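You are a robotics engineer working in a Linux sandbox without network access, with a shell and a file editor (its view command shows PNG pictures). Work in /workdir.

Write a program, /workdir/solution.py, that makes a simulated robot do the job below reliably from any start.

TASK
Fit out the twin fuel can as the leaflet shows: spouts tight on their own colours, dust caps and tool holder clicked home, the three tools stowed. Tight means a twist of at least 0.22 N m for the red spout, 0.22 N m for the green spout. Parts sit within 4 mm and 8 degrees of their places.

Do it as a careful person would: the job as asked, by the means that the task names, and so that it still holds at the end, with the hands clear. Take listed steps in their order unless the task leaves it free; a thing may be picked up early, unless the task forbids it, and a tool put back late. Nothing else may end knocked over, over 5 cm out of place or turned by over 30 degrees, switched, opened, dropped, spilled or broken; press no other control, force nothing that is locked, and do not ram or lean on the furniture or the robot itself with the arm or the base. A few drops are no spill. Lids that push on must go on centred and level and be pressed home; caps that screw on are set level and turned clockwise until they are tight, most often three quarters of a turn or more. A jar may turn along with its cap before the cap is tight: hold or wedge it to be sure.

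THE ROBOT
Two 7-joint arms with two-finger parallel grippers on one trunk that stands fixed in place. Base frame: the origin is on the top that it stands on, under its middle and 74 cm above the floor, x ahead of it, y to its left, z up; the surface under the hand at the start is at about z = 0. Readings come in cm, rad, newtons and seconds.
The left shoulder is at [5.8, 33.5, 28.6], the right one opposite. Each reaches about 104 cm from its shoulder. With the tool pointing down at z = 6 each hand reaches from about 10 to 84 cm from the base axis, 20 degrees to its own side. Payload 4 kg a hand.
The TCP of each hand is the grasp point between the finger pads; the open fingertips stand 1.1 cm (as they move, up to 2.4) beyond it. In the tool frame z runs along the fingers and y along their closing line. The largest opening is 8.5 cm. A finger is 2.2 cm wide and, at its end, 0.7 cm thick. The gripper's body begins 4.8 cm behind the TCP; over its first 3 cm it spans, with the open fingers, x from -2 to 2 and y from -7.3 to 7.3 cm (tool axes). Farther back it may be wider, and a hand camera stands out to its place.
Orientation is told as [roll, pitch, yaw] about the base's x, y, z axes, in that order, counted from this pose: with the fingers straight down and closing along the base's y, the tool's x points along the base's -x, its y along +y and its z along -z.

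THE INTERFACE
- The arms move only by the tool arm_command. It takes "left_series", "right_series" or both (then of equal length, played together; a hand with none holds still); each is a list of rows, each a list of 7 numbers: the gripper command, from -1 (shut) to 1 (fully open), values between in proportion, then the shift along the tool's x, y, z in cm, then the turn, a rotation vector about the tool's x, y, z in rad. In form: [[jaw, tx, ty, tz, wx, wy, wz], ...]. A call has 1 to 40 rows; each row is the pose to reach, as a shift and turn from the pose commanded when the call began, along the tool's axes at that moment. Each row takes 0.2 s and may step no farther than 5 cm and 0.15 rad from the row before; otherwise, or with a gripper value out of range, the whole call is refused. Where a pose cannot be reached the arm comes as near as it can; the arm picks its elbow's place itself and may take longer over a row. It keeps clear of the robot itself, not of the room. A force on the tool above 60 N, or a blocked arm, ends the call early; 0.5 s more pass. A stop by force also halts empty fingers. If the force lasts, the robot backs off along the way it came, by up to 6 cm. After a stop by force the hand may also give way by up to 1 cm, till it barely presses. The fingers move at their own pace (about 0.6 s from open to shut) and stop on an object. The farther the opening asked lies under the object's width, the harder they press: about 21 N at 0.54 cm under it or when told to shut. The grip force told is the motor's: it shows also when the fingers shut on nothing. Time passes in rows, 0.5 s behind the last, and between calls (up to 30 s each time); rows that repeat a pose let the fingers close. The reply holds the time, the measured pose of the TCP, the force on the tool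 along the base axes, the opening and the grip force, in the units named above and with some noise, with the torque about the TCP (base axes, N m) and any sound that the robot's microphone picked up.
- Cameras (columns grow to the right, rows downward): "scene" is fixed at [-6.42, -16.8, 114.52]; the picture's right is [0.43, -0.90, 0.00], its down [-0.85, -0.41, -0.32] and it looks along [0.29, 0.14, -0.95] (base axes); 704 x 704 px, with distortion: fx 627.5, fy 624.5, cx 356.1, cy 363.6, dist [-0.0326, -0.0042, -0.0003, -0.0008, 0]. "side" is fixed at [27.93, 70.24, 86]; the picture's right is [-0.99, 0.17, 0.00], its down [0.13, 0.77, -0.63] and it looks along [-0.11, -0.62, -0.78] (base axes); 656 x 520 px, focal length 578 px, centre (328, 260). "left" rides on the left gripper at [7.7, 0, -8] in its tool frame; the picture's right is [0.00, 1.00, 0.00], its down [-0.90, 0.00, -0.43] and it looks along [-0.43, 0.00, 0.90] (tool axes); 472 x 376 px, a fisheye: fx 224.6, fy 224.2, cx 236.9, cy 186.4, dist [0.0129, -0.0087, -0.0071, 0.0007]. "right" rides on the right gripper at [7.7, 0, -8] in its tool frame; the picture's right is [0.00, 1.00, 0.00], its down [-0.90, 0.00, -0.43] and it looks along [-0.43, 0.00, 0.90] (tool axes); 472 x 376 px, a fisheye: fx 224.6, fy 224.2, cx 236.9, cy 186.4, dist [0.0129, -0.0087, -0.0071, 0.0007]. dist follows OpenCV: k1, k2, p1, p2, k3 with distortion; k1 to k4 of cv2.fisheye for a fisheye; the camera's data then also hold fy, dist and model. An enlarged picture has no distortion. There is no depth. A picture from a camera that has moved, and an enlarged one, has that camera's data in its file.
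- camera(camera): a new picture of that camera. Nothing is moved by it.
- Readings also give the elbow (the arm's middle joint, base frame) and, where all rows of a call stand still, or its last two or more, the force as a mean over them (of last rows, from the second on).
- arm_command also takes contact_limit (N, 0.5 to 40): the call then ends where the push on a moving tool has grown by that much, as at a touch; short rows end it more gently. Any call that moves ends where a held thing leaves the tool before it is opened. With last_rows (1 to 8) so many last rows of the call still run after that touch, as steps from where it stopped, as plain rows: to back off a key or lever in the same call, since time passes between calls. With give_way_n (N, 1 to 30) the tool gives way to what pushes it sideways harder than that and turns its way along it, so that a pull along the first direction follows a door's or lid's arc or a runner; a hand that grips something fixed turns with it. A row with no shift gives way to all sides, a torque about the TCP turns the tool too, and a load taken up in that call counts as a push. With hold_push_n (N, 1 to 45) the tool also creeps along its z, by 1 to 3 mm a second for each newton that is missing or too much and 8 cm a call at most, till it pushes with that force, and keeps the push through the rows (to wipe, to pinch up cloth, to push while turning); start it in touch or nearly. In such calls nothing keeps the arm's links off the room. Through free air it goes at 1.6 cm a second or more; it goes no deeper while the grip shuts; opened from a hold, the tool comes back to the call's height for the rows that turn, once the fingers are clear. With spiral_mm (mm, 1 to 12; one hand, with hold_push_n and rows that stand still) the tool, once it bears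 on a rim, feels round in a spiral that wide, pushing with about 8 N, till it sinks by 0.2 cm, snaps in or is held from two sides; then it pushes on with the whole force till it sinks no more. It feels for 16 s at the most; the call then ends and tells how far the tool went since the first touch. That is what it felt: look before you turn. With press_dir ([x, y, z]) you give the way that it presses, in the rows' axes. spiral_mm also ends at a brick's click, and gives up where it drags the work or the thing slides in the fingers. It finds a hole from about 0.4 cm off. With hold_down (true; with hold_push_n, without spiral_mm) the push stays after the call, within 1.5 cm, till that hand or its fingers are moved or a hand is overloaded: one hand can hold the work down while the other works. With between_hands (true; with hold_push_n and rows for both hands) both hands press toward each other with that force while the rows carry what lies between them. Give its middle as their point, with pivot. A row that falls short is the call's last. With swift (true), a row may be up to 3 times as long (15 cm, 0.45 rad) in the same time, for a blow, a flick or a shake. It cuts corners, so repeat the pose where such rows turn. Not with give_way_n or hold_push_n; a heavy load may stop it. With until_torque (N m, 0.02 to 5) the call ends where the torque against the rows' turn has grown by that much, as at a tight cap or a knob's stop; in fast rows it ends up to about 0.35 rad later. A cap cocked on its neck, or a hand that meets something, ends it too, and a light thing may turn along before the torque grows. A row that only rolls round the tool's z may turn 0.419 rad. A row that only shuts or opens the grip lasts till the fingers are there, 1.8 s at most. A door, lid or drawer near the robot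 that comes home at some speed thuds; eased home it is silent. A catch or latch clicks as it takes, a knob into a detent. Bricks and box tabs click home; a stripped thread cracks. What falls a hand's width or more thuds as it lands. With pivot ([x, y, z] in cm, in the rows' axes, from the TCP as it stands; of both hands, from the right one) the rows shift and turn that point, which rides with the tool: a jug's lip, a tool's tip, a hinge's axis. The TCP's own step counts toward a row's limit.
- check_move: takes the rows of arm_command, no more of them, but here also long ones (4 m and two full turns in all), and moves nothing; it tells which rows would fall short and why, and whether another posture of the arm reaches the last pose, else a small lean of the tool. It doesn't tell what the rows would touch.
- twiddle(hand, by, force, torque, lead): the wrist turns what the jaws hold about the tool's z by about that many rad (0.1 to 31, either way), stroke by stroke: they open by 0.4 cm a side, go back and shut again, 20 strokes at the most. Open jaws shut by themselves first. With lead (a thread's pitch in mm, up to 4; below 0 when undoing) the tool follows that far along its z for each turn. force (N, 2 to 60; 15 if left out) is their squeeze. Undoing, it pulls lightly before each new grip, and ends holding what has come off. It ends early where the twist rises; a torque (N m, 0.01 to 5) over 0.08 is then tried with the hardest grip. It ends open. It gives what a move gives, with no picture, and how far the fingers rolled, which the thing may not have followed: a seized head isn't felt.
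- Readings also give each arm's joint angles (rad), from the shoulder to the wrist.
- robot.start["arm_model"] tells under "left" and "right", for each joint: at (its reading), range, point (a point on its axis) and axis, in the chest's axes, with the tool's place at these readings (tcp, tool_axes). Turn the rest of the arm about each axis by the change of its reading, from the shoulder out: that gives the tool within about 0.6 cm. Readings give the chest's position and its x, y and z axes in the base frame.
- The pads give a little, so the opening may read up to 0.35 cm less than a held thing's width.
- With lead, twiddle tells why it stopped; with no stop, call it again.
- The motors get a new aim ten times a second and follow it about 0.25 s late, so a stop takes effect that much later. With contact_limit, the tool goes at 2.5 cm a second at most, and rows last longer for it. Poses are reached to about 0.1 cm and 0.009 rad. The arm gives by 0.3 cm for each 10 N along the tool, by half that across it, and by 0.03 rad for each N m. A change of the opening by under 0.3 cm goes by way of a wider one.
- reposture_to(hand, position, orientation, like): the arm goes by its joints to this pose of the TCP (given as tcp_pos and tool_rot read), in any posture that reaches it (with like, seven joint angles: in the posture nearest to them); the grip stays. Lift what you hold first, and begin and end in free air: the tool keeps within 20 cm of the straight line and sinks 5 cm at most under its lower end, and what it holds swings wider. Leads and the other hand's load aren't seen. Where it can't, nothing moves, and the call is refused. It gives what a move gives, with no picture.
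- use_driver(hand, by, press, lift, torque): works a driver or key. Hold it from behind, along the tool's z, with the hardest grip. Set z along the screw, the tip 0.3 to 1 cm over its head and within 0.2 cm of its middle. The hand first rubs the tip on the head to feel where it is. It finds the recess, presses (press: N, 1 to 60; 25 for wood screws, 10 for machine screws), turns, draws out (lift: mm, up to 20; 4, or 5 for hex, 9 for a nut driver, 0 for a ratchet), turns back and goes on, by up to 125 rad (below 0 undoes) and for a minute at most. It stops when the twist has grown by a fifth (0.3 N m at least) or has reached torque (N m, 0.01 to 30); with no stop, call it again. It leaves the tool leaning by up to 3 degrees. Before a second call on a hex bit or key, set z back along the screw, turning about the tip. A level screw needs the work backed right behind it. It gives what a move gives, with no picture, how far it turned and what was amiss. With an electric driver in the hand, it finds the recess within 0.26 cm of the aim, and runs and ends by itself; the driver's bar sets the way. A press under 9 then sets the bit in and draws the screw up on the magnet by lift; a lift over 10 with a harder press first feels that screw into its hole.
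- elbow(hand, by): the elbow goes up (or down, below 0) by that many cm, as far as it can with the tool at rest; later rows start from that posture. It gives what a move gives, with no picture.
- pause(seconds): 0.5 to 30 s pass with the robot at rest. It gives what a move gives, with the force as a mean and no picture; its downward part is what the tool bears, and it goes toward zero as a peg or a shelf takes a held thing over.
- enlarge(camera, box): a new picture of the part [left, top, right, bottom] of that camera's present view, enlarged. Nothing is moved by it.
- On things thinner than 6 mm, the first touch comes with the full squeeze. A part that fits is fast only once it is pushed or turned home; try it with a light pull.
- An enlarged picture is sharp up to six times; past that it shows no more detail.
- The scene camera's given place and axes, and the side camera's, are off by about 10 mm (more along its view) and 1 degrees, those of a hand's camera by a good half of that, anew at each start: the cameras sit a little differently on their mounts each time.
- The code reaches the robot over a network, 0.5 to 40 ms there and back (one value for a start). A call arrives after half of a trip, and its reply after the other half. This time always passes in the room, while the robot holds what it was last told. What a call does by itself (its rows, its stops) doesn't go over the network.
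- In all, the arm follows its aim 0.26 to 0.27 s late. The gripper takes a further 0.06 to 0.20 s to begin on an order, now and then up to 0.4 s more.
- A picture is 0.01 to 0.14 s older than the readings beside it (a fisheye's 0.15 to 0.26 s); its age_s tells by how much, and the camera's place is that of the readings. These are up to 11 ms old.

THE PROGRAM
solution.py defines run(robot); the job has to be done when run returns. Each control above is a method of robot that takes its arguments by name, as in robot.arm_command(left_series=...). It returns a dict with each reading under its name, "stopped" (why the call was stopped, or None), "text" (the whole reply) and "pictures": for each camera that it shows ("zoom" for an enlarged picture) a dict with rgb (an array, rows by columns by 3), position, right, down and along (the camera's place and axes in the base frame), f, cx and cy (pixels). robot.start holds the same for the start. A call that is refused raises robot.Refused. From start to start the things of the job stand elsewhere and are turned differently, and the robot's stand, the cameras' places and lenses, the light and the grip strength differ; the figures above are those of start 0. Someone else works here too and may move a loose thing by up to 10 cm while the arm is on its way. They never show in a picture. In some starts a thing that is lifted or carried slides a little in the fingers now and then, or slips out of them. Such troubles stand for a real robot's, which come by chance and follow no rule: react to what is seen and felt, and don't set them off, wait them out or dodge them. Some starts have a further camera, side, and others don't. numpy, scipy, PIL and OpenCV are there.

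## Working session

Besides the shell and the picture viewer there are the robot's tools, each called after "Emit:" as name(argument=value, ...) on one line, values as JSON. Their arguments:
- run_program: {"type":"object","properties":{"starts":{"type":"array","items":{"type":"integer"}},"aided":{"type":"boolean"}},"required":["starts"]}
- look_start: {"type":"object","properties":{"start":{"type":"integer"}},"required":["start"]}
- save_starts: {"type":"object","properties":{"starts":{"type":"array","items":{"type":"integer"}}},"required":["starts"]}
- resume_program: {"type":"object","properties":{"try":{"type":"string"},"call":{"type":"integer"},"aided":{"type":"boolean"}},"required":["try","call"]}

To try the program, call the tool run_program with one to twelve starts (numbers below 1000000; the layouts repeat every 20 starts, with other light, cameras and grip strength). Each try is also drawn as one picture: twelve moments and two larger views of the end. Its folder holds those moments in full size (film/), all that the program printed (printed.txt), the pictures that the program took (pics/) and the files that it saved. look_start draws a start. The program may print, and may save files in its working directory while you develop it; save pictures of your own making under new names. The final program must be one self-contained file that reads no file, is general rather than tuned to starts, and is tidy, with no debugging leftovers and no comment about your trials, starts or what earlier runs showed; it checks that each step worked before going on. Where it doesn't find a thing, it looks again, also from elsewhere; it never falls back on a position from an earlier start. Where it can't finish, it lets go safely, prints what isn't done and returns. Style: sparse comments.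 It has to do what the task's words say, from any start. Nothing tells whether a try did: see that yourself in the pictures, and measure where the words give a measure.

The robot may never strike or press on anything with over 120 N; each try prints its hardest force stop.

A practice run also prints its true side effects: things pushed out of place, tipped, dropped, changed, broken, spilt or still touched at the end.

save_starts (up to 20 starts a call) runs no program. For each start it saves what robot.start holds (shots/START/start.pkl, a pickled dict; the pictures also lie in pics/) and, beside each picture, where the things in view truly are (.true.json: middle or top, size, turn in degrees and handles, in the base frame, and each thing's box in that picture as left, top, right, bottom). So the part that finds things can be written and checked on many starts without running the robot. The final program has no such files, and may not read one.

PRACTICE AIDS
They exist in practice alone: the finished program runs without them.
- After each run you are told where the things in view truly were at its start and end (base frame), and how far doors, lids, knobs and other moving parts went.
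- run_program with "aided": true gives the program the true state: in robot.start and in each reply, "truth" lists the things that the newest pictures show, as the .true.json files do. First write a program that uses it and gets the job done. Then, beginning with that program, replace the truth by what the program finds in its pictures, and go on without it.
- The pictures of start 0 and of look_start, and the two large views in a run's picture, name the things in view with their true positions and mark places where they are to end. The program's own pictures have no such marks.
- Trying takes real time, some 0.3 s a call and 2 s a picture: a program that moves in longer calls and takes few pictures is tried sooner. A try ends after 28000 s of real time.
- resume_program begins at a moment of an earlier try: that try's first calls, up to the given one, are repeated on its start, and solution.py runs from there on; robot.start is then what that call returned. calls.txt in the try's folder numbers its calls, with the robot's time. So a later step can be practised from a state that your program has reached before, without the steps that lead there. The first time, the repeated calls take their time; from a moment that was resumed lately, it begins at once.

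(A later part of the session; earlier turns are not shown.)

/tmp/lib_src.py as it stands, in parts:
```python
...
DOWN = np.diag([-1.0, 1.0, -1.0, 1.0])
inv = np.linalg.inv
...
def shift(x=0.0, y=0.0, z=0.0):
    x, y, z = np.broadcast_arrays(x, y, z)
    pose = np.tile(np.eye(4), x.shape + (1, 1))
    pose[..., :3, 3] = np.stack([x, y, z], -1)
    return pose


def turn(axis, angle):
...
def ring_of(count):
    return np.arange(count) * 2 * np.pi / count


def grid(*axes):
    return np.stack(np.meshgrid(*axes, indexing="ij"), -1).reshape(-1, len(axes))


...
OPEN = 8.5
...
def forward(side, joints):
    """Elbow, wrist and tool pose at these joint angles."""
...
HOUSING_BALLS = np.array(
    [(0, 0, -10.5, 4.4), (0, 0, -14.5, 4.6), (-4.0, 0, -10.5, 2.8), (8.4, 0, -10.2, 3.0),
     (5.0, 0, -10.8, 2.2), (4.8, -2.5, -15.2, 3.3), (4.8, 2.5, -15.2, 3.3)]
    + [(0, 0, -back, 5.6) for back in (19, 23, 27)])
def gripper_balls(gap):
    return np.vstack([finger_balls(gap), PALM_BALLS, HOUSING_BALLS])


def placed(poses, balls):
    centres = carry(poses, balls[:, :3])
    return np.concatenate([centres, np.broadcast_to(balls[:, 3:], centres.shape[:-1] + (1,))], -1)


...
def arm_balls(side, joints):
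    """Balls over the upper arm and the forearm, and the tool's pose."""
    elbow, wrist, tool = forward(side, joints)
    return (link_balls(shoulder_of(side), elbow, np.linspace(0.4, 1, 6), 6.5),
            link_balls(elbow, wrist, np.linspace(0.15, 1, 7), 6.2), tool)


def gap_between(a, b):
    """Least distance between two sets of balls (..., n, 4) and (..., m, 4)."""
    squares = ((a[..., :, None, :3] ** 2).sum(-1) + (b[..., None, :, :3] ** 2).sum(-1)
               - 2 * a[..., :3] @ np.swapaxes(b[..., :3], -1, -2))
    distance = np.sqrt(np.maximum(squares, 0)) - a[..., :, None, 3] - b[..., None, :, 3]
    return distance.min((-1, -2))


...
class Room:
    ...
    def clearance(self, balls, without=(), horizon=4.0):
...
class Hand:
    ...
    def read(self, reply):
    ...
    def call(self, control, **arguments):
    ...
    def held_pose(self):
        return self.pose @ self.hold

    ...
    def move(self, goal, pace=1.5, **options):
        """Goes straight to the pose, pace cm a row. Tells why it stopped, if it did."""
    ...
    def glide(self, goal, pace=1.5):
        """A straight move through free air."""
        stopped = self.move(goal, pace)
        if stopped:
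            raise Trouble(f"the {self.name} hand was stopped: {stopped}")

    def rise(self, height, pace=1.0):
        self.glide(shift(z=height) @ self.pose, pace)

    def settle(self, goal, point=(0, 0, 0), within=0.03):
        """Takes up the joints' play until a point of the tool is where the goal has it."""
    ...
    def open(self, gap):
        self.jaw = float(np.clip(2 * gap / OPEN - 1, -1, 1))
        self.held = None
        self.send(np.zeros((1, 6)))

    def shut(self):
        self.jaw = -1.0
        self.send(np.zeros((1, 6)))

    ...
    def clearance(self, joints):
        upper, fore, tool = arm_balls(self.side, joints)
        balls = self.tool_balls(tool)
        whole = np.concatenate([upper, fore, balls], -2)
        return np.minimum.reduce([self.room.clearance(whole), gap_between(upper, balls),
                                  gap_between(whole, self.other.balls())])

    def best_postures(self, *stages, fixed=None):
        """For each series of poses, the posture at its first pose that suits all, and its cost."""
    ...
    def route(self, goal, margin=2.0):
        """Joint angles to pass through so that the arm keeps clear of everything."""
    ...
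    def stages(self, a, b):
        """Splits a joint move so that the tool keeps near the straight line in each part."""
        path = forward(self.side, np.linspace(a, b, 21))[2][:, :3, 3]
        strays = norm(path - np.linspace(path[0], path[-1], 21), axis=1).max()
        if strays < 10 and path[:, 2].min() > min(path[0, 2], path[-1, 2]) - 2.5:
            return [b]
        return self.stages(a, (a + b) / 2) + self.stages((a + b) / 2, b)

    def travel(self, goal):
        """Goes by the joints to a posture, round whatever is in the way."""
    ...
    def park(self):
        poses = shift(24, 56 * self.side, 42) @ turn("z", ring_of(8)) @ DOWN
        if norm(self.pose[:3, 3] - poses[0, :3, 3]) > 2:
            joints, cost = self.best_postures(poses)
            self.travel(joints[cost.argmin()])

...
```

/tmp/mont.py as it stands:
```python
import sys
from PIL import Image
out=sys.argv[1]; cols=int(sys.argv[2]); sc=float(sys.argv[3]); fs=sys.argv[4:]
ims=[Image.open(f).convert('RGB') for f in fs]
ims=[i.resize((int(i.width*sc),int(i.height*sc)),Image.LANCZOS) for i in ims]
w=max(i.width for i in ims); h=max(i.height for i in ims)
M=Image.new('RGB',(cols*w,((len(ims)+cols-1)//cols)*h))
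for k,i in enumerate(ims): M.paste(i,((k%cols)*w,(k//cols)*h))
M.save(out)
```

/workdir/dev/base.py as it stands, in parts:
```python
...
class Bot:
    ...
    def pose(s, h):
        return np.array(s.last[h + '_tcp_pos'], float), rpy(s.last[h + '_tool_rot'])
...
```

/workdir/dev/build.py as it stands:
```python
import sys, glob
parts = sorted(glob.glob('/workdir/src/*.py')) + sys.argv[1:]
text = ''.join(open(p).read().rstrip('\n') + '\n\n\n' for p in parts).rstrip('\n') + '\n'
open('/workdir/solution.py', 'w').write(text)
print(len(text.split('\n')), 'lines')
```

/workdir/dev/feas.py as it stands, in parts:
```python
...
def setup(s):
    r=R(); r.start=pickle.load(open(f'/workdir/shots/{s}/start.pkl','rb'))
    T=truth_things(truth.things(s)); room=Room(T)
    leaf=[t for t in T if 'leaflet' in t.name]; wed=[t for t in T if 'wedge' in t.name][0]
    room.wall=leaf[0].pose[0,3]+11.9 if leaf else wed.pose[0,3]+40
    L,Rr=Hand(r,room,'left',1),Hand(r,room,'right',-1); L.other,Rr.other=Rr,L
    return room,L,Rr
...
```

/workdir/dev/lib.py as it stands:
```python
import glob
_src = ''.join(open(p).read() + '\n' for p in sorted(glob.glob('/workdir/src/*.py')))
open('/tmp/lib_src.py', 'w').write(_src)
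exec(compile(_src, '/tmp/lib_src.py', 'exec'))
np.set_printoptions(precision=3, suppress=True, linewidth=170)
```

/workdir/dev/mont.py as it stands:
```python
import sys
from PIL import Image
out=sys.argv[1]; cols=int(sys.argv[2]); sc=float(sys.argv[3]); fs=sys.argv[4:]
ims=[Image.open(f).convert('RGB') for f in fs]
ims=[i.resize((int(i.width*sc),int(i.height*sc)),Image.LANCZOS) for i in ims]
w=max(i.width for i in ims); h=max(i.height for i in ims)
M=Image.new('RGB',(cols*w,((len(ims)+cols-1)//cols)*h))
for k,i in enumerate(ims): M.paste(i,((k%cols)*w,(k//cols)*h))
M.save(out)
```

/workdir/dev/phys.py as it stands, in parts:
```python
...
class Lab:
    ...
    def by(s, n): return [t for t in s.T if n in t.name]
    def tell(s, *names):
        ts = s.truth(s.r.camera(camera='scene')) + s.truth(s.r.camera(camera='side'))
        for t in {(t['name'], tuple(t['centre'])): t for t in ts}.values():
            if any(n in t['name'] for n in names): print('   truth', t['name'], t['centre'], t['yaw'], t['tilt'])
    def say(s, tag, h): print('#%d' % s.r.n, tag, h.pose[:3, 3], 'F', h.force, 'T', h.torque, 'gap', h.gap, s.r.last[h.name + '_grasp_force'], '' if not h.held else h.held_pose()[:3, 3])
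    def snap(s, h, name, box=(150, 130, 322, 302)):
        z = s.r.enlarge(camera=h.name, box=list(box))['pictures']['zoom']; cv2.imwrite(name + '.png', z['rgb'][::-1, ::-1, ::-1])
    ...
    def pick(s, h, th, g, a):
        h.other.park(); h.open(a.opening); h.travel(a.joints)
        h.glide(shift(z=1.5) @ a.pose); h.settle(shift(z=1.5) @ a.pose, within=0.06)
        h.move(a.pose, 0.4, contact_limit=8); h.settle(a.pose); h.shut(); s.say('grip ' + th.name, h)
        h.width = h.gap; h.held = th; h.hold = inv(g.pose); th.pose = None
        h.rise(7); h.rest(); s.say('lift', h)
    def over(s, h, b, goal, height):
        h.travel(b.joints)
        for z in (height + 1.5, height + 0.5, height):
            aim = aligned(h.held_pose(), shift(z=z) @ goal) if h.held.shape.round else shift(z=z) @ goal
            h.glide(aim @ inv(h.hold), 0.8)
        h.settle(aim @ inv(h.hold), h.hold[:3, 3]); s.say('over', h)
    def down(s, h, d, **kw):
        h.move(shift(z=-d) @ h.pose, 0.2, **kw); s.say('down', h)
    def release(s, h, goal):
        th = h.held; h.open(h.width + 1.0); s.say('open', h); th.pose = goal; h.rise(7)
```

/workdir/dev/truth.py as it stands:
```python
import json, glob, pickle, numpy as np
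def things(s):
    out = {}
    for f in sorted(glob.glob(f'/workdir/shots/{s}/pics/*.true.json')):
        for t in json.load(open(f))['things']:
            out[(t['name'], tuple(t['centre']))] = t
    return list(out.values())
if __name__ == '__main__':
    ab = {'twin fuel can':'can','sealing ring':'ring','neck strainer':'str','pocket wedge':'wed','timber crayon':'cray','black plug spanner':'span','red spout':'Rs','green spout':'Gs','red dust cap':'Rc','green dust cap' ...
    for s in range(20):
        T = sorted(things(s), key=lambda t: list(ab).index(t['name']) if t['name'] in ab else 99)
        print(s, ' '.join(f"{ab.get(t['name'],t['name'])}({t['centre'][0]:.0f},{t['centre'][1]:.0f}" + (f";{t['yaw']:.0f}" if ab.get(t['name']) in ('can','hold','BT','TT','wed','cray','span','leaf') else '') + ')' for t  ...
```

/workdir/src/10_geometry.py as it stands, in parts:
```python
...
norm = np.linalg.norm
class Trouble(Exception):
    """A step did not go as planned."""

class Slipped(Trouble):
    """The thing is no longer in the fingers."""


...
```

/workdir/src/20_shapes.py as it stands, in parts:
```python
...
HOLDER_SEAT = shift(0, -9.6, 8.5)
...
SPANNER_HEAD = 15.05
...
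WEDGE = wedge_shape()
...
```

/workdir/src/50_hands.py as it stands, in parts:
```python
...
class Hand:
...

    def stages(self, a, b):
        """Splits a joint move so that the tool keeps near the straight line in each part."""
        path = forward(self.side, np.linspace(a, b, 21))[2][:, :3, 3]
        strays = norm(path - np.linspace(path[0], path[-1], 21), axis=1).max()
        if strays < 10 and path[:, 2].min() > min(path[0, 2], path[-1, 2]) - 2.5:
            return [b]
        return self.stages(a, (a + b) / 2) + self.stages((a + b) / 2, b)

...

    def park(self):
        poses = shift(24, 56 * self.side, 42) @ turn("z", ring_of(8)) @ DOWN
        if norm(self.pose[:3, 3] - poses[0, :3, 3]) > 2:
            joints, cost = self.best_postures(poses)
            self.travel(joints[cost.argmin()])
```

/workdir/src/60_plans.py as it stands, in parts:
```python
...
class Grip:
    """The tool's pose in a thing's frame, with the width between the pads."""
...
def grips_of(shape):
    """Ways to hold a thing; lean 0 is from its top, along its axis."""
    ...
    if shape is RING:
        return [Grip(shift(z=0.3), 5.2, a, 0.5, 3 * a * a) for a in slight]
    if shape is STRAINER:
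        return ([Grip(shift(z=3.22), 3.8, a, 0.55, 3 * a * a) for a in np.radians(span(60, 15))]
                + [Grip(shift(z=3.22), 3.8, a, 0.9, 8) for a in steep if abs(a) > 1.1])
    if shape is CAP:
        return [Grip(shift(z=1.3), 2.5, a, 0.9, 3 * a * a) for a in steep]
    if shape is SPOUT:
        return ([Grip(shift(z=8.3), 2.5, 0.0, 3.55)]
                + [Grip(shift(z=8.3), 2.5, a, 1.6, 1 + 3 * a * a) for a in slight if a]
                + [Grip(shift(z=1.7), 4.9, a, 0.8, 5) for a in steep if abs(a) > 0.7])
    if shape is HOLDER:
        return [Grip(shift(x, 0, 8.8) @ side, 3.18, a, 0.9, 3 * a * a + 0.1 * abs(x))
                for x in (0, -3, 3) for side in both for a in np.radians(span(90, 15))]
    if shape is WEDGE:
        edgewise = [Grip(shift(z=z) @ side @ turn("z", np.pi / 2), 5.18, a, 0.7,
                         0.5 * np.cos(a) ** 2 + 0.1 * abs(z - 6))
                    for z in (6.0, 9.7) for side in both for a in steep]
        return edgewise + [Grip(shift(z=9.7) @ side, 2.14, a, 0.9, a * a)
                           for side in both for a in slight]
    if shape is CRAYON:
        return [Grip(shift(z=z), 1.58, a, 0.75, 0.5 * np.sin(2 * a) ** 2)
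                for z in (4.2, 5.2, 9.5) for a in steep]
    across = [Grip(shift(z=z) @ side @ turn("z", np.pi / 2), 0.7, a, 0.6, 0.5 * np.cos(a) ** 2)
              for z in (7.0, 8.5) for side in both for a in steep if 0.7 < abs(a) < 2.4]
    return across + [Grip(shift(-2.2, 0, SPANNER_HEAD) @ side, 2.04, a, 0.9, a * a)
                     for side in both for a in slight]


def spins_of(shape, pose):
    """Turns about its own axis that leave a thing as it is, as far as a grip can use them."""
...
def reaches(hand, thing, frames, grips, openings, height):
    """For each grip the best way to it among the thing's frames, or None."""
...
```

View /tmp/v.png

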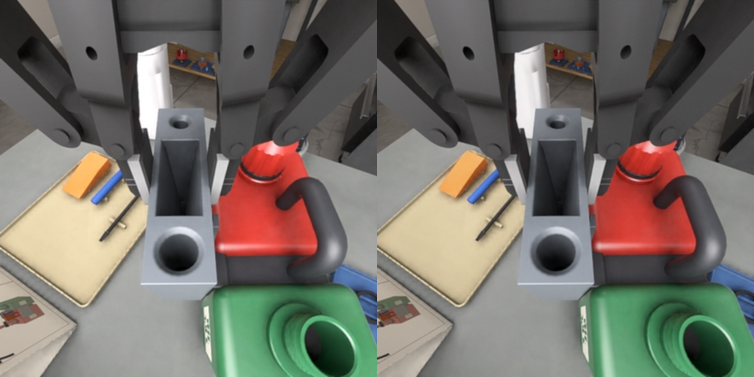

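Emit:
resume_program(try="015_start1", call=304, aided=true)

```text
start 1: the program ran to its end; ended at 433 s after 14 calls; force stops 0; side effects: can holder is still touched; picture: runs/016_start1/film.png
truly, at the start (base frame, cm): twin fuel can middle [32.9, 1.1, 10.8], turned 30.0 degrees; sealing ring middle [27.7, 31.7, 1.5], turned -90.0 degrees; neck strainer middle [45.3, 19.9, 2.2], turned 120.0 degrees; sealing ring middle [27.7, 23.3, 1.5], turned -90.0 degrees; neck strainer middle [16.8, 34.3, 1.8], turned -44.0 degrees; pocket wedge middle [29.7, -36.1, 2.0], turned -90.0 degrees; timber crayon middle [29.4, -29.7, 2.0], turned -90.0 degrees; black plug spanner middle [32.5, -22.4, 1.5], turned -90.0 degrees; red spout middle [58.5, 7.7, 5.0], turned -163.0 degrees; red dust cap middle [47.5, 35.2, 1.5], turned 123.0 degrees; green spout middle [55.4, 37.3, 5.0], turned 6.0 degrees; green dust cap middle [62.0, 22.5, 1.1], turned -113.0 degrees; tool holder middle [46.6, -30.9, 5.3], turned -90.0 degrees; blue fittings tray middle [36.6, 27.5, 0.6], turned -90.0 degrees; beige tool tray middle [36.6, -29.5, 0.8], turned -90.0 degrees; fuel can leaflet middle [63.1, -38.0, 13.3], turned -90.0 degrees
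truly, at the end (base frame, cm): twin fuel can middle [32.9, 1.4, 10.8], turned 30.0 degrees; sealing ring middle [24.5, -2.5, 17.1], turned -2.0 degrees; sealing ring middle [27.7, 22.5, 1.5], turned -92.0 degrees; neck strainer middle [16.8, 34.3, 1.8], turned -44.0 degrees; pocket wedge middle [29.7, -36.1, 2.0], turned -90.0 degrees; timber crayon middle [29.3, -29.7, 2.0], turned -90.0 degrees; black plug spanner middle [32.5, -22.4, 1.5], turned -90.0 degrees; red spout middle [24.5, -2.5, 22.4], turned -143.0 degrees; red dust cap middle [47.9, 24.3, 1.5], turned 120.0 degrees; green spout middle [55.4, 37.3, 5.0], turned 6.0 degrees; green dust cap middle [62.0, 22.5, 1.1], turned -113.0 degrees; tool holder middle [37.0, -5.8, 13.4], turned 30.0 degrees; beige tool tray middle [36.6, -29.5, 0.8], turned -90.0 degrees; blue fittings tray middle [36.7, 26.4, 0.6], turned -92.0 degrees; fuel can leaflet middle [63.1, -38.0, 13.3], turned -90.0 degrees
   #1 arm_command ['the right tool went since the first touch: [0.0, -0.14, -6.69]', 'heard: snap', 'stopped in row 3 (right hand): it sank and bears again, or is held from two sides; the commanded pose is now the measured one']
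#1 spiral [37.22 -6.19 18.82] F [-0.22 -0.22  0.88] T [0.02 0.   0.04] gap 3.19 39.9 
   truth twin fuel can [32.9, 1.4, 10.8] 30.0 0
   truth tool holder [37.0, -5.8, 13.4] 30.0 0
   #4 arm_command ["stopped in row 3 (right hand): the force on the tool changed by as much as was asked; the commanded pose now lies on the row's line, as far along as the tool got"]
#4 down [37.22 -6.19 18.82] F [0.3 0.8 0.8] T [ 0.02 -0.04  0.01] gap 3.19 40.0 
   truth twin fuel can [32.9, 1.4, 10.8] 30.0 0
   truth tool holder [37.0, -5.8, 13.4] 30.0 0
#7 push 5 [37.22 -6.19 18.82] F [-0.77 -0.74  4.05] T [0.04 0.03 0.01] gap 3.19 39.2 
#8 push 10 [37.22 -6.19 18.82] F [-1.38 -1.71  8.45] T [-0.02  0.11  0.01] gap 3.19 39.6 
#9 push 15 [37.23 -6.18 18.82] F [-2.43 -2.67 13.49] T [-0.04  0.16 -0.02] gap 3.19 40.2 
#10 push 20 [37.23 -6.18 18.82] F [-3.13 -3.78 18.47] T [-0.02  0.15  0.  ] gap 3.19 38.8 
#11 push 25 [37.23 -6.18 18.82] F [-4.19 -5.03 23.88] T [-0.04  0.26  0.03] gap 3.19 39.2 
#12 push 30 [37.23 -6.18 18.82] F [-5.23 -6.   28.41] T [-0.09  0.27  0.05] gap 3.19 39.5 
   truth twin fuel can [32.9, 1.4, 10.8] 30.0 0
   truth tool holder [37.0, -5.8, 13.4] 30.0 0
```

```bash
cd /workdir; python3 - <<'EOF'
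s=open('src/60_plans.py').read()
s=s.replace("shift(-2.2, 0, SPANNER_HEAD)","shift(-1.8, 0, SPANNER_HEAD)")
s=s.replace("""        return ([Grip(shift(z=8.3), 2.5, 0.0, 3.55)]""","""        return ([Grip(shift(z=8.3), 2.5, 0.0, 3.2)]""")
s=s.rstrip('\n')+'''


BACK = shift(z=-7)


def passable(shape, given, taken):
    """Poses of the second grip that leave room for the first hand's fingers."""
    poses = (turn("z", ring_of(4)) if shape.round else np.eye(4)[None]) @ taken.pose
    ways = shift(z=-np.array([0, 1.5, 3, 5]))
    leaving = placed(given.pose @ ways, gripper_balls(given.width + 2)).reshape(-1, 4)
    holding = placed(given.pose, gripper_balls(given.width))
    coming = placed(poses[:, None] @ ways, gripper_balls(taken.width + 2))
    free = np.minimum(gap_between(coming, holding).min(1),
                      gap_between(placed(poses, gripper_balls(taken.width)), leaving))
    return poses[free > 1.0]


def meeting(giver, taker, given, takes):
    """Where two hands can pass a thing: their postures and the second hand's grip pose."""
    places = shift(*np.array([(36, 0, 40), (44, 0, 44), (38, 12, 40), (38, -12, 40)]).T)
    tips = turn("z", ring_of(8))[:, None] @ turn("y", [np.pi / 4, np.pi / 2])
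    turns = np.vstack([np.eye(4)[None], tips.reshape(-1, 4, 4)])[:, None] @ turn("z", ring_of(8))
    frames = (places[:, None] @ turns.reshape(-1, 4, 4)).reshape(-1, 4, 4)
    frames = frames @ shift(*-takes[0, :3, 3])

    def side(hand, poses, stages):
        joints, cost = hand.best_postures(*(poses @ stage for stage in stages))
        free = hand.room.clearance(placed(poses, gripper_balls(OPEN)), horizon=8.0)
        return joints, np.where(free > 4, cost + 0.03 * (8 - free) ** 2, np.inf)

    giving, giving_cost = side(giver, frames @ given, (np.eye(4), BACK))
    usable = np.argsort(giving_cost)[:min(200, np.isfinite(giving_cost).sum())]
    if not len(usable):
        return None
    frame, take = grid(usable, np.arange(len(takes))).T
    taking, cost = side(taker, frames[frame] @ takes[take], (BACK, np.eye(4)))
    cost += giving_cost[frame]
    for best in np.argsort(cost)[:min(40, np.isfinite(cost).sum())]:
        pair = ((giver, giving[frame[best]]), (taker, taking[best]))
        links = [np.vstack(arm_balls(hand.side, joints)[:2]) for hand, joints in pair]
        tools = [placed(forward(hand.side, joints)[2], HOUSING_BALLS) for hand, joints in pair]
        if min(gap_between(links[0], np.vstack([links[1], tools[1]])),
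               gap_between(links[1], tools[0])) > 8:
            return pair[0][1], pair[1][1], takes[take[best]]
    return None
'''
open('src/60_plans.py','w').write(s)
EOF
cat >> dev/phys.py <<'EOF'
def plan2(s, th, goal, up, high):
    G = grips_of(th.shape); opts = []
    A = {h: reaches(h, th, spins_of(th.shape, th.pose), G, (2.0, 1.1), 7) for h in (s.L, s.R)}
    B = {h: reaches(h, th, spins_of(th.shape, shift(z=up) @ goal), G, (0.9,), high) for h in (s.L, s.R)}
    for h in (s.L, s.R):
        for g, a in zip(G, A[h]):
            for k, b in zip(G, B[h.other]):
                if a and b: opts.append((g.cost + a.cost + k.cost + b.cost + 2 * k.lean ** 2, h, g, a, k, b))
    opts.sort(key=lambda o: o[0])
    for c, h, g, a, k, b in opts:
        takes = passable(th.shape, g, k)
        m = len(takes) and meeting(h, h.other, g.pose, takes)
        if m: return c, h, g, a, k, b, m
EOF
cd dev; cat > feas2.py <<'EOF'
from feas import *
exec(open('phys.py').read())
class S: pass
for s in map(int,sys.argv[1:]):
    room,L,Rr=setup(s); T=room.things; by=lambda n:[t for t in T if n in t.name]
    C=by('twin')[0].pose; H=C@HOLDER_SEAT; by('holder')[0].pose=H
    for n,x in (('red spout',-9.2),('green spout',9.2)): by(n)[0].pose=C@shift(x,0,17.4)
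    o=S(); o.L,o.R=L,Rr; out=[]; t0=time.time()
    for th,goal in ((by('wedge')[0],H@shift(0,0,2.1)),(by('crayon')[0],H@shift(4.5,0,1.8)),(by('spanner')[0],H@shift(-4.5,0,0.3))):
        p=plan2(o,th,goal,0.3,11); th.pose=goal
        out.append('--' if not p else f'{p[0]:.1f}{p[1].name[0]} {np.degrees(p[2].lean):.0f}>{np.degrees(p[4].lean):.0f} w{p[4].width} |')
    print(s,*out,f'{time.time()-t0:.0f}s',flush=True)
EOF
export OMP_NUM_THREADS=1; python3 feas2.py 0 1 2 3 4 5 6 7 8 9 > /tmp/a.txt 2>&1 & python3 feas2.py 10 11 12 13 14 15 16 17 18 19 > /tmp/b.txt 2>&1; wait; cat /tmp/a.txt /tmp/b.txt
```

```text
0 0.4l 90>0 w2.14 | 0.5l 90>0 w1.58 | 0.5r 105>0 w2.04 | 10s
1 0.6r 120>0 w2.14 | 0.4l 90>0 w1.58 | 0.3l 105>0 w2.04 | 10s
2 0.5r 105>0 w2.14 | 0.4l 90>0 w1.58 | 0.5r 105>0 w2.04 | 11s
3 0.8r 135>0 w2.14 | 0.6l 105>0 w1.58 | 0.4l 105>0 w2.04 | 8s
4 0.7r 135>0 w2.14 | 0.5l 105>0 w1.58 | 0.4l 105>0 w2.04 | 8s
5 0.3l 90>0 w2.14 | 0.4l 90>0 w1.58 | 0.4l 105>0 w2.04 | 9s
6 0.9r 120>-15 w2.14 | 0.9l 90>0 w1.58 | 0.2l 105>0 w2.04 | 10s
7 0.4l 90>0 w2.14 | 0.5l 90>0 w1.58 | 0.5r 120>0 w2.04 | 11s
8 0.5r 105>0 w2.14 | 0.6r 105>0 w1.58 | 0.7r 105>15 w2.04 | 10s
9 0.5r 120>0 w2.14 | 0.2l 90>0 w1.58 | 0.3l 105>0 w2.04 | 10s
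10 0.7r 120>0 w2.14 | 0.4l 90>0 w1.58 | 0.4l 105>0 w2.04 | 9s
11 0.9r -120>0 w2.14 | 1.2r 135>0 w1.58 | 0.3l 105>0 w2.04 | 8s
12 1.9r 120>-30 w5.18 | -- -- 5s
13 0.5r 105>0 w2.14 | 0.5l 90>0 w1.58 | 0.4l 120>0 w2.04 | 11s
14 0.7r -120>0 w2.14 | 0.9l 90>0 w1.58 | 0.3l 105>0 w2.04 | 9s
15 0.4l -90>0 w2.14 | 0.5l -90>0 w1.58 | 0.5l -90>0 w2.04 | 7s
16 0.3l 90>0 w2.14 | 0.4l 90>0 w1.58 | 0.5l 75>0 w2.04 | 10s
17 0.4l 90>0 w2.14 | 0.5l 90>0 w1.58 | 0.4r 105>0 w2.04 | 12s
18 0.7r 120>0 w2.14 | 0.4l 90>0 w1.58 | 0.4l 105>0 w2.04 | 10s
19 0.6r -105>0 w2.14 | 0.9l 75>0 w1.58 | 0.3l 90>0 w2.04 | 10s
```

```bash
cd /workdir; tail -3 runs/016_start1/calls.txt; cat > dev/e4.py <<'EOF'
def run(robot):
    b = Lab(robot); h = b.R; h.open(4.4); h.rise(8); h.park()
    b = Lab(robot); b.L.read(h.robot.last); b.R.read(h.robot.last)
    H = shift(37.22, -6.19, 8.5) @ turn('z', np.radians(30)); b.by('holder')[0].pose = H
    for th, goal in ((b.by('wedge')[0], H @ shift(0, 0, 2.1)), (b.by('crayon')[0], H @ shift(4.5, 0, 1.8)), (b.by('spanner')[0], H @ shift(-4.5, 0, 0.3))):
        high = 18.3 - goal[2, 3] + 0.3
        c, h, g, a, k, r, (qa, qb, take) = plan2(b, th, goal, 0.3, high + 3); o = h.other
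        b.pick(h, th, g, a); b.snap(h, th.name + '0', (106, 100, 366, 360))
        h.travel(qa); o.open(k.width + 2); o.travel(qb)
        aim = h.held_pose() @ take
        o.glide(aim @ shift(z=-2.5)); o.settle(aim @ shift(z=-2.5), within=0.06); b.snap(o, th.name + '1', (106, 100, 366, 360))
        o.move(aim, 0.4, contact_limit=6); o.settle(aim); o.shut(); b.say('take', o); b.say('give', h)
        o.width = o.gap; o.held = th; o.hold = inv(take)
        h.open(g.width + 2); h.glide(h.pose @ BACK); h.park(); b.snap(o, th.name + '2', (106, 100, 366, 360))
        b.over(o, r, goal, high); b.snap(o, th.name + '3', (106, 100, 366, 360))
        b.down(o, 7.5, contact_limit=4); b.down(o, 4, contact_limit=4); b.snap(o, th.name + '4', (106, 100, 366, 360))
        b.release(o, goal); b.tell(th.name)
    o.park()
EOF
python3 dev/build.py dev/world.py dev/phys.py dev/e4.py
```

```text
316 433.2 s arm_command
317 433.3 s camera
318 433.3 s camera
938 lines
```

Emit:
resume_program(try="016_start1", call=311, aided=true)

```text
start 1: the program crashed; ended at 491 s after 42 calls; force stops 0; side effects: can wedge is still touched; picture: runs/017_start1/film.png
truly, at the start (base frame, cm): twin fuel can middle [32.9, 1.1, 10.8], turned 30.0 degrees; sealing ring middle [27.7, 31.7, 1.5], turned -90.0 degrees; neck strainer middle [45.3, 19.9, 2.2], turned 120.0 degrees; sealing ring middle [27.7, 23.3, 1.5], turned -90.0 degrees; neck strainer middle [16.8, 34.3, 1.8], turned -44.0 degrees; pocket wedge middle [29.7, -36.1, 2.0], turned -90.0 degrees; timber crayon middle [29.4, -29.7, 2.0], turned -90.0 degrees; black plug spanner middle [32.5, -22.4, 1.5], turned -90.0 degrees; red spout middle [58.5, 7.7, 5.0], turned -163.0 degrees; red dust cap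 middle [47.5, 35.2, 1.5], turned 123.0 degrees; green spout middle [55.4, 37.3, 5.0], turned 6.0 degrees; green dust cap middle [62.0, 22.5, 1.1], turned -113.0 degrees; tool holder middle [46.6, -30.9, 5.3], turned -90.0 degrees; blue fittings tray middle [36.6, 27.5, 0.6], turned -90.0 degrees; beige tool tray middle [36.6, -29.5, 0.8], turned -90.0 degrees; fuel can leaflet middle [63.1, -38.0, 13.3], turned -90.0 degrees
truly, at the end (base frame, cm): twin fuel can middle [32.9, 1.4, 10.8], turned 30.0 degrees; sealing ring middle [24.5, -2.5, 17.1], turned -2.0 degrees; sealing ring middle [27.7, 22.5, 1.5], turned -92.0 degrees; neck strainer middle [16.8, 34.3, 1.8], turned -44.0 degrees; pocket wedge middle [35.9, -4.1, 35.9], turned -180.0 degrees; timber crayon middle [29.4, -29.7, 2.0], turned -90.0 degrees; black plug spanner middle [32.5, -22.4, 1.5], turned -90.0 degrees; red spout middle [24.5, -2.5, 22.4], turned -143.0 degrees; red dust cap middle [47.9, 24.3, 1.5], turned 120.0 degrees; green spout middle [55.4, 37.3, 5.0], turned 6.0 degrees; green dust cap middle [62.0, 22.5, 1.1], turned -113.0 degrees; tool holder middle [37.0, -5.8, 13.4], turned 30.0 degrees
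#14 grip pocket wedge [ 29.71 -36.1    3.36] F [ 0.06 -0.03 -0.19] T [-0.01  0.   -0.03] gap 5.22 39.9 
#16 lift [ 29.66 -36.16  10.36] F [-0.42  0.12 -0.53] T [-0.05 -0.05 -0.01] gap 5.22 40.0 [ 35.136 -36.186   8.455]
#31 take [35.99  0.05 40.01] F [ 0.22 -0.03  0.2 ] T [-0.4   0.11 -0.18] gap 2.23 39.7 
#31 give [35.95 -4.87 37.01] F [-0.13  0.07 -0.38] T [ 0.36 -0.08  0.25] gap 5.22 40.0 [35.957 -7.931 32.085]
Traceback (most recent call last):
  File "solution.py", line 934, in run
    b.over(o, r, goal, high); b.snap(o, th.name + '3', (106, 100, 366, 360))
    ~~~~~~^^^^^^^^^^^^^^^^^^
  File "solution.py", line 896, in over
    h.travel(b.joints)
    ~~~~~~~~^^^^^^^^^^
  File "solution.py", line 683, in travel
    reply = self.call("reposture_to", hand=self.name, position=pose[:3, 3].tolist(),
  File "solution.py", line 531, in call
    raise Trouble(f"{control} was refused: {refusal}") from None
<run_path>.Trouble: reposture_to was refused: it found no way there; nothing moved
```

```bash
cd /workdir; tail -16 runs/017_start1/calls.txt; python3 dev/mont.py /tmp/v.png 4 0.62 runs/017_start1/"pocket wedge"[012].png runs/017_start1/film/11*.png; ls runs/017_start1/film
```

```text
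337 474.7 s reposture_to
338 475.9 s arm_command
339 476.6 s arm_command
340 477.4 s arm_command
341 477.4 s enlarge
342 479.4 s arm_command
343 480.2 s arm_command
344 480.9 s arm_command
345 481.7 s arm_command
346 482.5 s arm_command
347 483.2 s arm_command
348 484.4 s arm_command
349 485.6 s arm_command
350 487.1 s arm_command
351 491.2 s reposture_to
352 491.2 s enlarge
00_413s.png
01_413s.png
02_425s.png
03_425s.png
04_437s.png
05_437s.png
06_461s.png
07_461s.png
08_486s.png
09_486s.png
10_491s.png
11_491s.png
```

View /tmp/v.png

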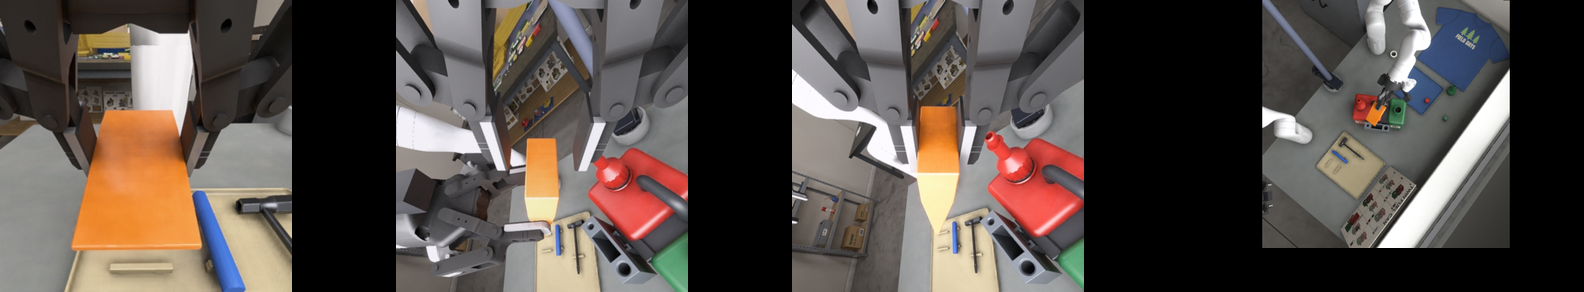

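```bash
cd /workdir; cat > dev/e2.py <<'EOF'
def run(robot):
    b = Lab(robot); o = b.L; o.jaw = -1.0
    H = shift(37.22, -6.19, 8.5) @ turn('z', np.radians(30)); b.by('holder')[0].pose = H
    th = b.by('wedge')[0]; th.pose = None; goal = H @ shift(0, 0, 2.1)
    G = [g for g in grips_of(WEDGE) if g.width < 3 and g.lean == 0]
    print(o.joints, o.pose)
    for high in (11, 14, 18):
      for g, r in zip(G, reaches(o, th, goal[None], G, (0.9,), high)):
        o.held = th; o.width = o.gap; o.hold = inv(g.pose)
        path = [o.joints] + o.route(r.joints); st = [q for a, c in zip(path, path[1:]) for q in o.stages(a, c)]
        print(high, len(path), np.array(st), forward(1, np.array(st))[2][:, :3, 3])
        try: o.travel(r.joints); print('ok')
        except Trouble as e: print(e)
EOF
python3 dev/build.py dev/world.py dev/phys.py dev/e2.py
```

```text
933 lines
```

Emit:
resume_program(try="017_start1", call=351, aided=true)

```text
start 1: the program ran to its end; ended at 538 s after 8 calls; force stops 0; side effects: can wedge is still touched; picture: runs/018_start1/film.png
truly, at the start (base frame, cm): twin fuel can middle [32.9, 1.1, 10.8], turned 30.0 degrees; sealing ring middle [27.7, 31.7, 1.5], turned -90.0 degrees; neck strainer middle [45.3, 19.9, 2.2], turned 120.0 degrees; sealing ring middle [27.7, 23.3, 1.5], turned -90.0 degrees; neck strainer middle [16.8, 34.3, 1.8], turned -44.0 degrees; pocket wedge middle [29.7, -36.1, 2.0], turned -90.0 degrees; timber crayon middle [29.4, -29.7, 2.0], turned -90.0 degrees; black plug spanner middle [32.5, -22.4, 1.5], turned -90.0 degrees; red spout middle [58.5, 7.7, 5.0], turned -163.0 degrees; red dust cap middle [47.5, 35.2, 1.5], turned 123.0 degrees; green spout middle [55.4, 37.3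, 5.0], turned 6.0 degrees; green dust cap middle [62.0, 22.5, 1.1], turned -113.0 degrees; tool holder middle [46.6, -30.9, 5.3], turned -90.0 degrees; blue fittings tray middle [36.6, 27.5, 0.6], turned -90.0 degrees; beige tool tray middle [36.6, -29.5, 0.8], turned -90.0 degrees; fuel can leaflet middle [63.1, -38.0, 13.3], turned -90.0 degrees
truly, at the end (base frame, cm): twin fuel can middle [32.9, 1.4, 10.8], turned 30.0 degrees; sealing ring middle [24.5, -2.5, 17.1], turned -2.0 degrees; sealing ring middle [27.7, 22.5, 1.5], turned -92.0 degrees; neck strainer middle [16.8, 34.3, 1.8], turned -44.0 degrees; pocket wedge middle [37.3, -6.2, 34.0], turned -150.0 degrees; timber crayon middle [29.4, -29.7, 2.0], turned -90.0 degrees; black plug spanner middle [32.5, -22.4, 1.5], turned -90.0 degrees; red spout middle [24.5, -2.5, 22.4], turned -143.0 degrees; red dust cap middle [47.9, 24.3, 1.5], turned 120.0 degrees; green spout middle [55.4, 37.3, 5.0], turned 6.0 degrees; green dust cap middle [62.0, 22.5, 1.1], turned -113.0 degrees; tool holder middle [37.0, -5.8, 13.4], turned 30.0 degrees
[-0.812  0.244 -1.396  1.787 -0.524  0.939 -0.298] [[ 1.     0.005  0.005 35.93 ]
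 [ 0.008 -0.707 -0.707  0.   ]
 [ 0.     0.707 -0.707 40.   ]
 [ 0.     0.     0.     1.   ]]
11 2 [[ 0.57   0.528 -0.596  1.171  0.287  1.522  1.504]] [[37.22  -6.19  32.815]]
reposture_to was refused: it found no way there; nothing moved
11 2 [[ 0.57   0.528 -0.596  1.171  0.287  1.522 -1.638]] [[37.22  -6.19  32.815]]
ok
14 2 [[ 0.896  0.46   0.     1.095 -0.     1.586  1.722]] [[37.22  -6.19  35.816]]
ok
14 2 [[ 0.59   0.521 -0.585  1.08   0.279  1.613 -1.622]] [[37.22  -6.19  35.815]]
ok
18 2 [[ 0.896  0.469 -0.     0.953  0.     1.72   1.722]] [[37.22  -6.19  39.816]]
ok
18 2 [[ 0.896  0.469 -0.     0.953  0.     1.72  -1.419]] [[37.22  -6.19  39.816]]
ok
```

```bash
cd /workdir; cat > dev/e2.py <<'EOF'
def run(robot):
    b = Lab(robot); o = b.L; o.jaw = -1.0
    a = o.joints.copy(); g = np.array([0.57, 0.528, -0.596, 1.171, 0.287, 1.522, 1.504])
    def to(q):
        pose = forward(1, q)[2]; angles = Rotation.from_matrix((pose @ DOWN)[:3, :3]).as_euler("xyz")
        t0 = b.r.last['clock']
        try:
            r = o.call("reposture_to", hand='left', position=pose[:3, 3].tolist(), orientation=angles.tolist(), like=q.tolist()); print('ok', o.joints - q, o.pose[:3, 3], r['clock'] - t0); return True
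        except Trouble as e: print(e, pose[:3, 3])
    print(forward(1, np.linspace(a, g, 9))[2][:, :3, 3])
    for u in (1, 0.9, 0.75, 0.5, 0.25):
        if to(a + u * (g - a)): break
    for v in (1, (1 + u) / 2, 1): to(a + v * (g - a))
    to(a); to(g)
EOF
python3 dev/build.py dev/world.py dev/phys.py dev/e2.py
```

```text
934 lines
```

Emit:
resume_program(try="017_start1", call=351, aided=true)

```text
start 1: the program crashed; ended at 492 s after 2 calls; force stops 0; side effects: can wedge is still touched; picture: runs/019_start1/film.png
truly, at the start (base frame, cm): twin fuel can middle [32.9, 1.1, 10.8], turned 30.0 degrees; sealing ring middle [27.7, 31.7, 1.5], turned -90.0 degrees; neck strainer middle [45.3, 19.9, 2.2], turned 120.0 degrees; sealing ring middle [27.7, 23.3, 1.5], turned -90.0 degrees; neck strainer middle [16.8, 34.3, 1.8], turned -44.0 degrees; pocket wedge middle [29.7, -36.1, 2.0], turned -90.0 degrees; timber crayon middle [29.4, -29.7, 2.0], turned -90.0 degrees; black plug spanner middle [32.5, -22.4, 1.5], turned -90.0 degrees; red spout middle [58.5, 7.7, 5.0], turned -163.0 degrees; red dust cap middle [47.5, 35.2, 1.5], turned 123.0 degrees; green spout middle [55.4, 37.3, 5.0], turned 6.0 degrees; green dust cap middle [62.0, 22.5, 1.1], turned -113.0 degrees; tool holder middle [46.6, -30.9, 5.3], turned -90.0 degrees; blue fittings tray middle [36.6, 27.5, 0.6], turned -90.0 degrees; beige tool tray middle [36.6, -29.5, 0.8], turned -90.0 degrees; fuel can leaflet middle [63.1, -38.0, 13.3], turned -90.0 degrees
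truly, at the end (base frame, cm): twin fuel can middle [32.9, 1.4, 10.8], turned 30.0 degrees; sealing ring middle [24.5, -2.5, 17.1], turned -2.0 degrees; sealing ring middle [27.7, 22.5, 1.5], turned -92.0 degrees; neck strainer middle [16.8, 34.3, 1.8], turned -44.0 degrees; pocket wedge middle [36.0, -4.1, 35.9], turned -180.0 degrees; timber crayon middle [29.4, -29.7, 2.0], turned -90.0 degrees; black plug spanner middle [32.5, -22.4, 1.5], turned -90.0 degrees; red spout middle [24.5, -2.5, 22.4], turned -143.0 degrees; red dust cap middle [47.9, 24.3, 1.5], turned 120.0 degrees; green spout middle [55.4, 37.3, 5.0], turned 6.0 degrees; green dust cap middle [62.0, 22.5, 1.1], turned -113.0 degrees; tool holder middle [37.0, -5.8, 13.4], turned 30.0 degrees
[[36.004  0.023 39.998]
 [35.414 -0.582 39.761]
 [35.163 -1.104 39.082]
 [35.207 -1.633 38.06 ]
 [35.48  -2.232 36.82 ]
 [35.908 -2.95  35.509]
 [36.408 -3.827 34.293]
 [36.886 -4.903 33.345]
 [37.229 -6.216 32.833]]
Traceback (most recent call last):
  File "solution.py", line 931, in run
    if to(a + u * (g - a)): break
       ~~^^^^^^^^^^^^^^^^^
  File "solution.py", line 925, in to
    t0 = b.r.last['clock']
         ~~~~~~~~^^^^^^^^^
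KeyError: 'clock'
```

```bash
cd /workdir; sed -i "s/t0 = b.r.last\['clock'\]/t0 = 491/" dev/e2.py; python3 dev/build.py dev/world.py dev/phys.py dev/e2.py
```

```text
934 lines
```

Emit:
resume_program(try="017_start1", call=351)

```text
start 1: the program crashed; ended at 492 s after 1 calls; force stops 0; side effects: can wedge is still touched; picture: runs/020_start1/film.png
truly, at the start (base frame, cm): twin fuel can middle [32.9, 1.1, 10.8], turned 30.0 degrees; sealing ring middle [27.7, 31.7, 1.5], turned -90.0 degrees; neck strainer middle [45.3, 19.9, 2.2], turned 120.0 degrees; sealing ring middle [27.7, 23.3, 1.5], turned -90.0 degrees; neck strainer middle [16.8, 34.3, 1.8], turned -44.0 degrees; pocket wedge middle [29.7, -36.1, 2.0], turned -90.0 degrees; timber crayon middle [29.4, -29.7, 2.0], turned -90.0 degrees; black plug spanner middle [32.5, -22.4, 1.5], turned -90.0 degrees; red spout middle [58.5, 7.7, 5.0], turned -163.0 degrees; red dust cap middle [47.5, 35.2, 1.5], turned 123.0 degrees; green spout middle [55.4, 37.3, 5.0], turned 6.0 degrees; green dust cap middle [62.0, 22.5, 1.1], turned -113.0 degrees; tool holder middle [46.6, -30.9, 5.3], turned -90.0 degrees; blue fittings tray middle [36.6, 27.5, 0.6], turned -90.0 degrees; beige tool tray middle [36.6, -29.5, 0.8], turned -90.0 degrees; fuel can leaflet middle [63.1, -38.0, 13.3], turned -90.0 degrees
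truly, at the end (base frame, cm): twin fuel can middle [32.9, 1.4, 10.8], turned 30.0 degrees; sealing ring middle [24.5, -2.5, 17.1], turned -2.0 degrees; sealing ring middle [27.7, 22.5, 1.5], turned -92.0 degrees; neck strainer middle [16.8, 34.3, 1.8], turned -44.0 degrees; pocket wedge middle [36.0, -4.1, 35.9], turned -180.0 degrees; timber crayon middle [29.4, -29.7, 2.0], turned -90.0 degrees; black plug spanner middle [32.5, -22.4, 1.5], turned -90.0 degrees; red spout middle [24.5, -2.5, 22.4], turned -143.0 degrees; red dust cap middle [47.9, 24.3, 1.5], turned 120.0 degrees; green spout middle [55.4, 37.3, 5.0], turned 6.0 degrees; green dust cap middle [62.0, 22.5, 1.1], turned -113.0 degrees; tool holder middle [37.0, -5.8, 13.4], turned 30.0 degrees
Traceback (most recent call last):
  File "solution.py", line 921, in run
    b = Lab(robot); o = b.L; o.jaw = -1.0
  File "solution.py", line 869, in __init__
    s.r = Spy(robot); s.T = truth_things(s.truth({'truth': s.r.camera(camera='scene')['truth'] + s.r.camera(camera='side')['truth']})); s.room = Room(s.T)
                                                           ~~~~~~~~~~~~~~~~~~~~~~~~~~^^^^^^^^^
KeyError: 'truth'
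```

Emit:
resume_program(try="017_start1", call=351, aided=true)

```text
start 1: the program ran to its end; ended at 503 s after 9 calls; force stops 0; side effects: can wedge is still touched; picture: runs/021_start1/film.png
truly, at the start (base frame, cm): twin fuel can middle [32.9, 1.1, 10.8], turned 30.0 degrees; sealing ring middle [27.7, 31.7, 1.5], turned -90.0 degrees; neck strainer middle [45.3, 19.9, 2.2], turned 120.0 degrees; sealing ring middle [27.7, 23.3, 1.5], turned -90.0 degrees; neck strainer middle [16.8, 34.3, 1.8], turned -44.0 degrees; pocket wedge middle [29.7, -36.1, 2.0], turned -90.0 degrees; timber crayon middle [29.4, -29.7, 2.0], turned -90.0 degrees; black plug spanner middle [32.5, -22.4, 1.5], turned -90.0 degrees; red spout middle [58.5, 7.7, 5.0], turned -163.0 degrees; red dust cap middle [47.5, 35.2, 1.5], turned 123.0 degrees; green spout middle [55.4, 37.3, 5.0], turned 6.0 degrees; green dust cap middle [62.0, 22.5, 1.1], turned -113.0 degrees; tool holder middle [46.6, -30.9, 5.3], turned -90.0 degrees; blue fittings tray middle [36.6, 27.5, 0.6], turned -90.0 degrees; beige tool tray middle [36.6, -29.5, 0.8], turned -90.0 degrees; fuel can leaflet middle [63.1, -38.0, 13.3], turned -90.0 degrees
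truly, at the end (base frame, cm): twin fuel can middle [32.9, 1.4, 10.8], turned 30.0 degrees; sealing ring middle [24.5, -2.5, 17.1], turned -2.0 degrees; sealing ring middle [27.7, 22.5, 1.5], turned -92.0 degrees; neck strainer middle [16.8, 34.3, 1.8], turned -44.0 degrees; pocket wedge middle [37.2, -6.3, 27.1], turned 30.0 degrees; timber crayon middle [29.4, -29.7, 2.0], turned -90.0 degrees; black plug spanner middle [32.5, -22.4, 1.5], turned -90.0 degrees; red spout middle [24.5, -2.5, 22.4], turned -143.0 degrees; red dust cap middle [47.9, 24.3, 1.5], turned 120.0 degrees; green spout middle [55.4, 37.3, 5.0], turned 6.0 degrees; green dust cap middle [62.0, 22.5, 1.1], turned -113.0 degrees; tool holder middle [37.0, -5.8, 13.4], turned 30.0 degrees; beige tool tray middle [36.6, -29.5, 0.8], turned -90.0 degrees
[[36.004  0.023 39.998]
 [35.414 -0.582 39.761]
 [35.163 -1.104 39.082]
 [35.207 -1.633 38.06 ]
 [35.48  -2.232 36.82 ]
 [35.908 -2.95  35.509]
 [36.408 -3.827 34.293]
 [36.886 -4.903 33.345]
 [37.229 -6.216 32.833]]
reposture_to was refused: it found no way there; nothing moved [37.229 -6.216 32.833]
ok [-0.004 -0.001 -0.005  0.001  0.002 -0.001 -0.001] [37.02 -5.14 33.24] 7.5
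ok [-0.001  0.003 -0.003 -0.002  0.001  0.002 -0.003] [37.2  -6.27 32.82] 8.800000000000011
ok [ 0.002  0.001  0.006 -0.001 -0.005  0.001  0.001] [37.14 -5.65 32.94] 9.899999999999977
ok [ 0.002  0.001  0.003 -0.002 -0.003  0.002  0.   ] [37.17 -6.26 32.81] 10.899999999999977
reposture_to was refused: it found no way there; nothing moved [36.004  0.023 39.998]
ok [ 0.001 -0.001  0.003  0.    -0.003  0.     0.   ] [37.2  -6.23 32.83] 11.699999999999989
```

```bash
cd /workdir; python3 - <<'EOF'
s=open('src/50_hands.py').read()
a=s.index("    def stages(self"); b=s.index("    def park(self")
s=s[:a]+'''    def swing(self, goal, splits=3):
        """One straight move of the joints, in parts where the tool would stray."""
        start = self.joints
        poses = forward(self.side, np.linspace(start, goal, 21))[2]
        path = poses[:, :3, 3]
        strays = norm(path - np.linspace(path[0], path[-1], 21), axis=1).max()
        sinks = min(path[0, 2], path[-1, 2]) - path[:, 2].min()
        if strays < 10 and sinks < 2.5:
            angles = Rotation.from_matrix((poses[-1] @ DOWN)[:3, :3]).as_euler("xyz")
            try:
                reply = self.call("reposture_to", hand=self.name, position=path[-1].tolist(),
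                                  orientation=angles.tolist(), like=goal.tolist())
                if reply["stopped"]:
                    raise Trouble(f"the {self.name} arm was stopped: {reply['stopped']}")
                return np.abs(self.joints - goal).max() < 0.15
            except Refusal:
                splits -= 1
        if splits < 0:
            for pose in poses[5::5]:
                self.glide(pose)
            return np.abs(self.joints - goal).max() < 0.4
        return self.swing((start + goal) / 2, splits) and self.swing(goal, splits)

    def travel(self, goal):
        """Goes by the joints to a posture, round whatever is in the way."""
        for _ in range(4):
            if all(self.swing(joints) for joints in self.route(goal)):
                return
        raise Trouble(f"the {self.name} arm does not take the posture asked for")

'''+s[b:]
s=s.replace('raise Trouble(f"{control} was refused','raise Refusal(f"{control} was refused')
open('src/50_hands.py','w').write(s)
s=open('src/10_geometry.py').read()
s=s.replace('''class Slipped(Trouble):''','''class Refusal(Trouble):
    """The robot refused a call."""


class Slipped(Trouble):''')
open('src/10_geometry.py','w').write(s)
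EOF
python3 dev/build.py dev/world.py dev/phys.py dev/e4.py
```

```text
947 lines
```

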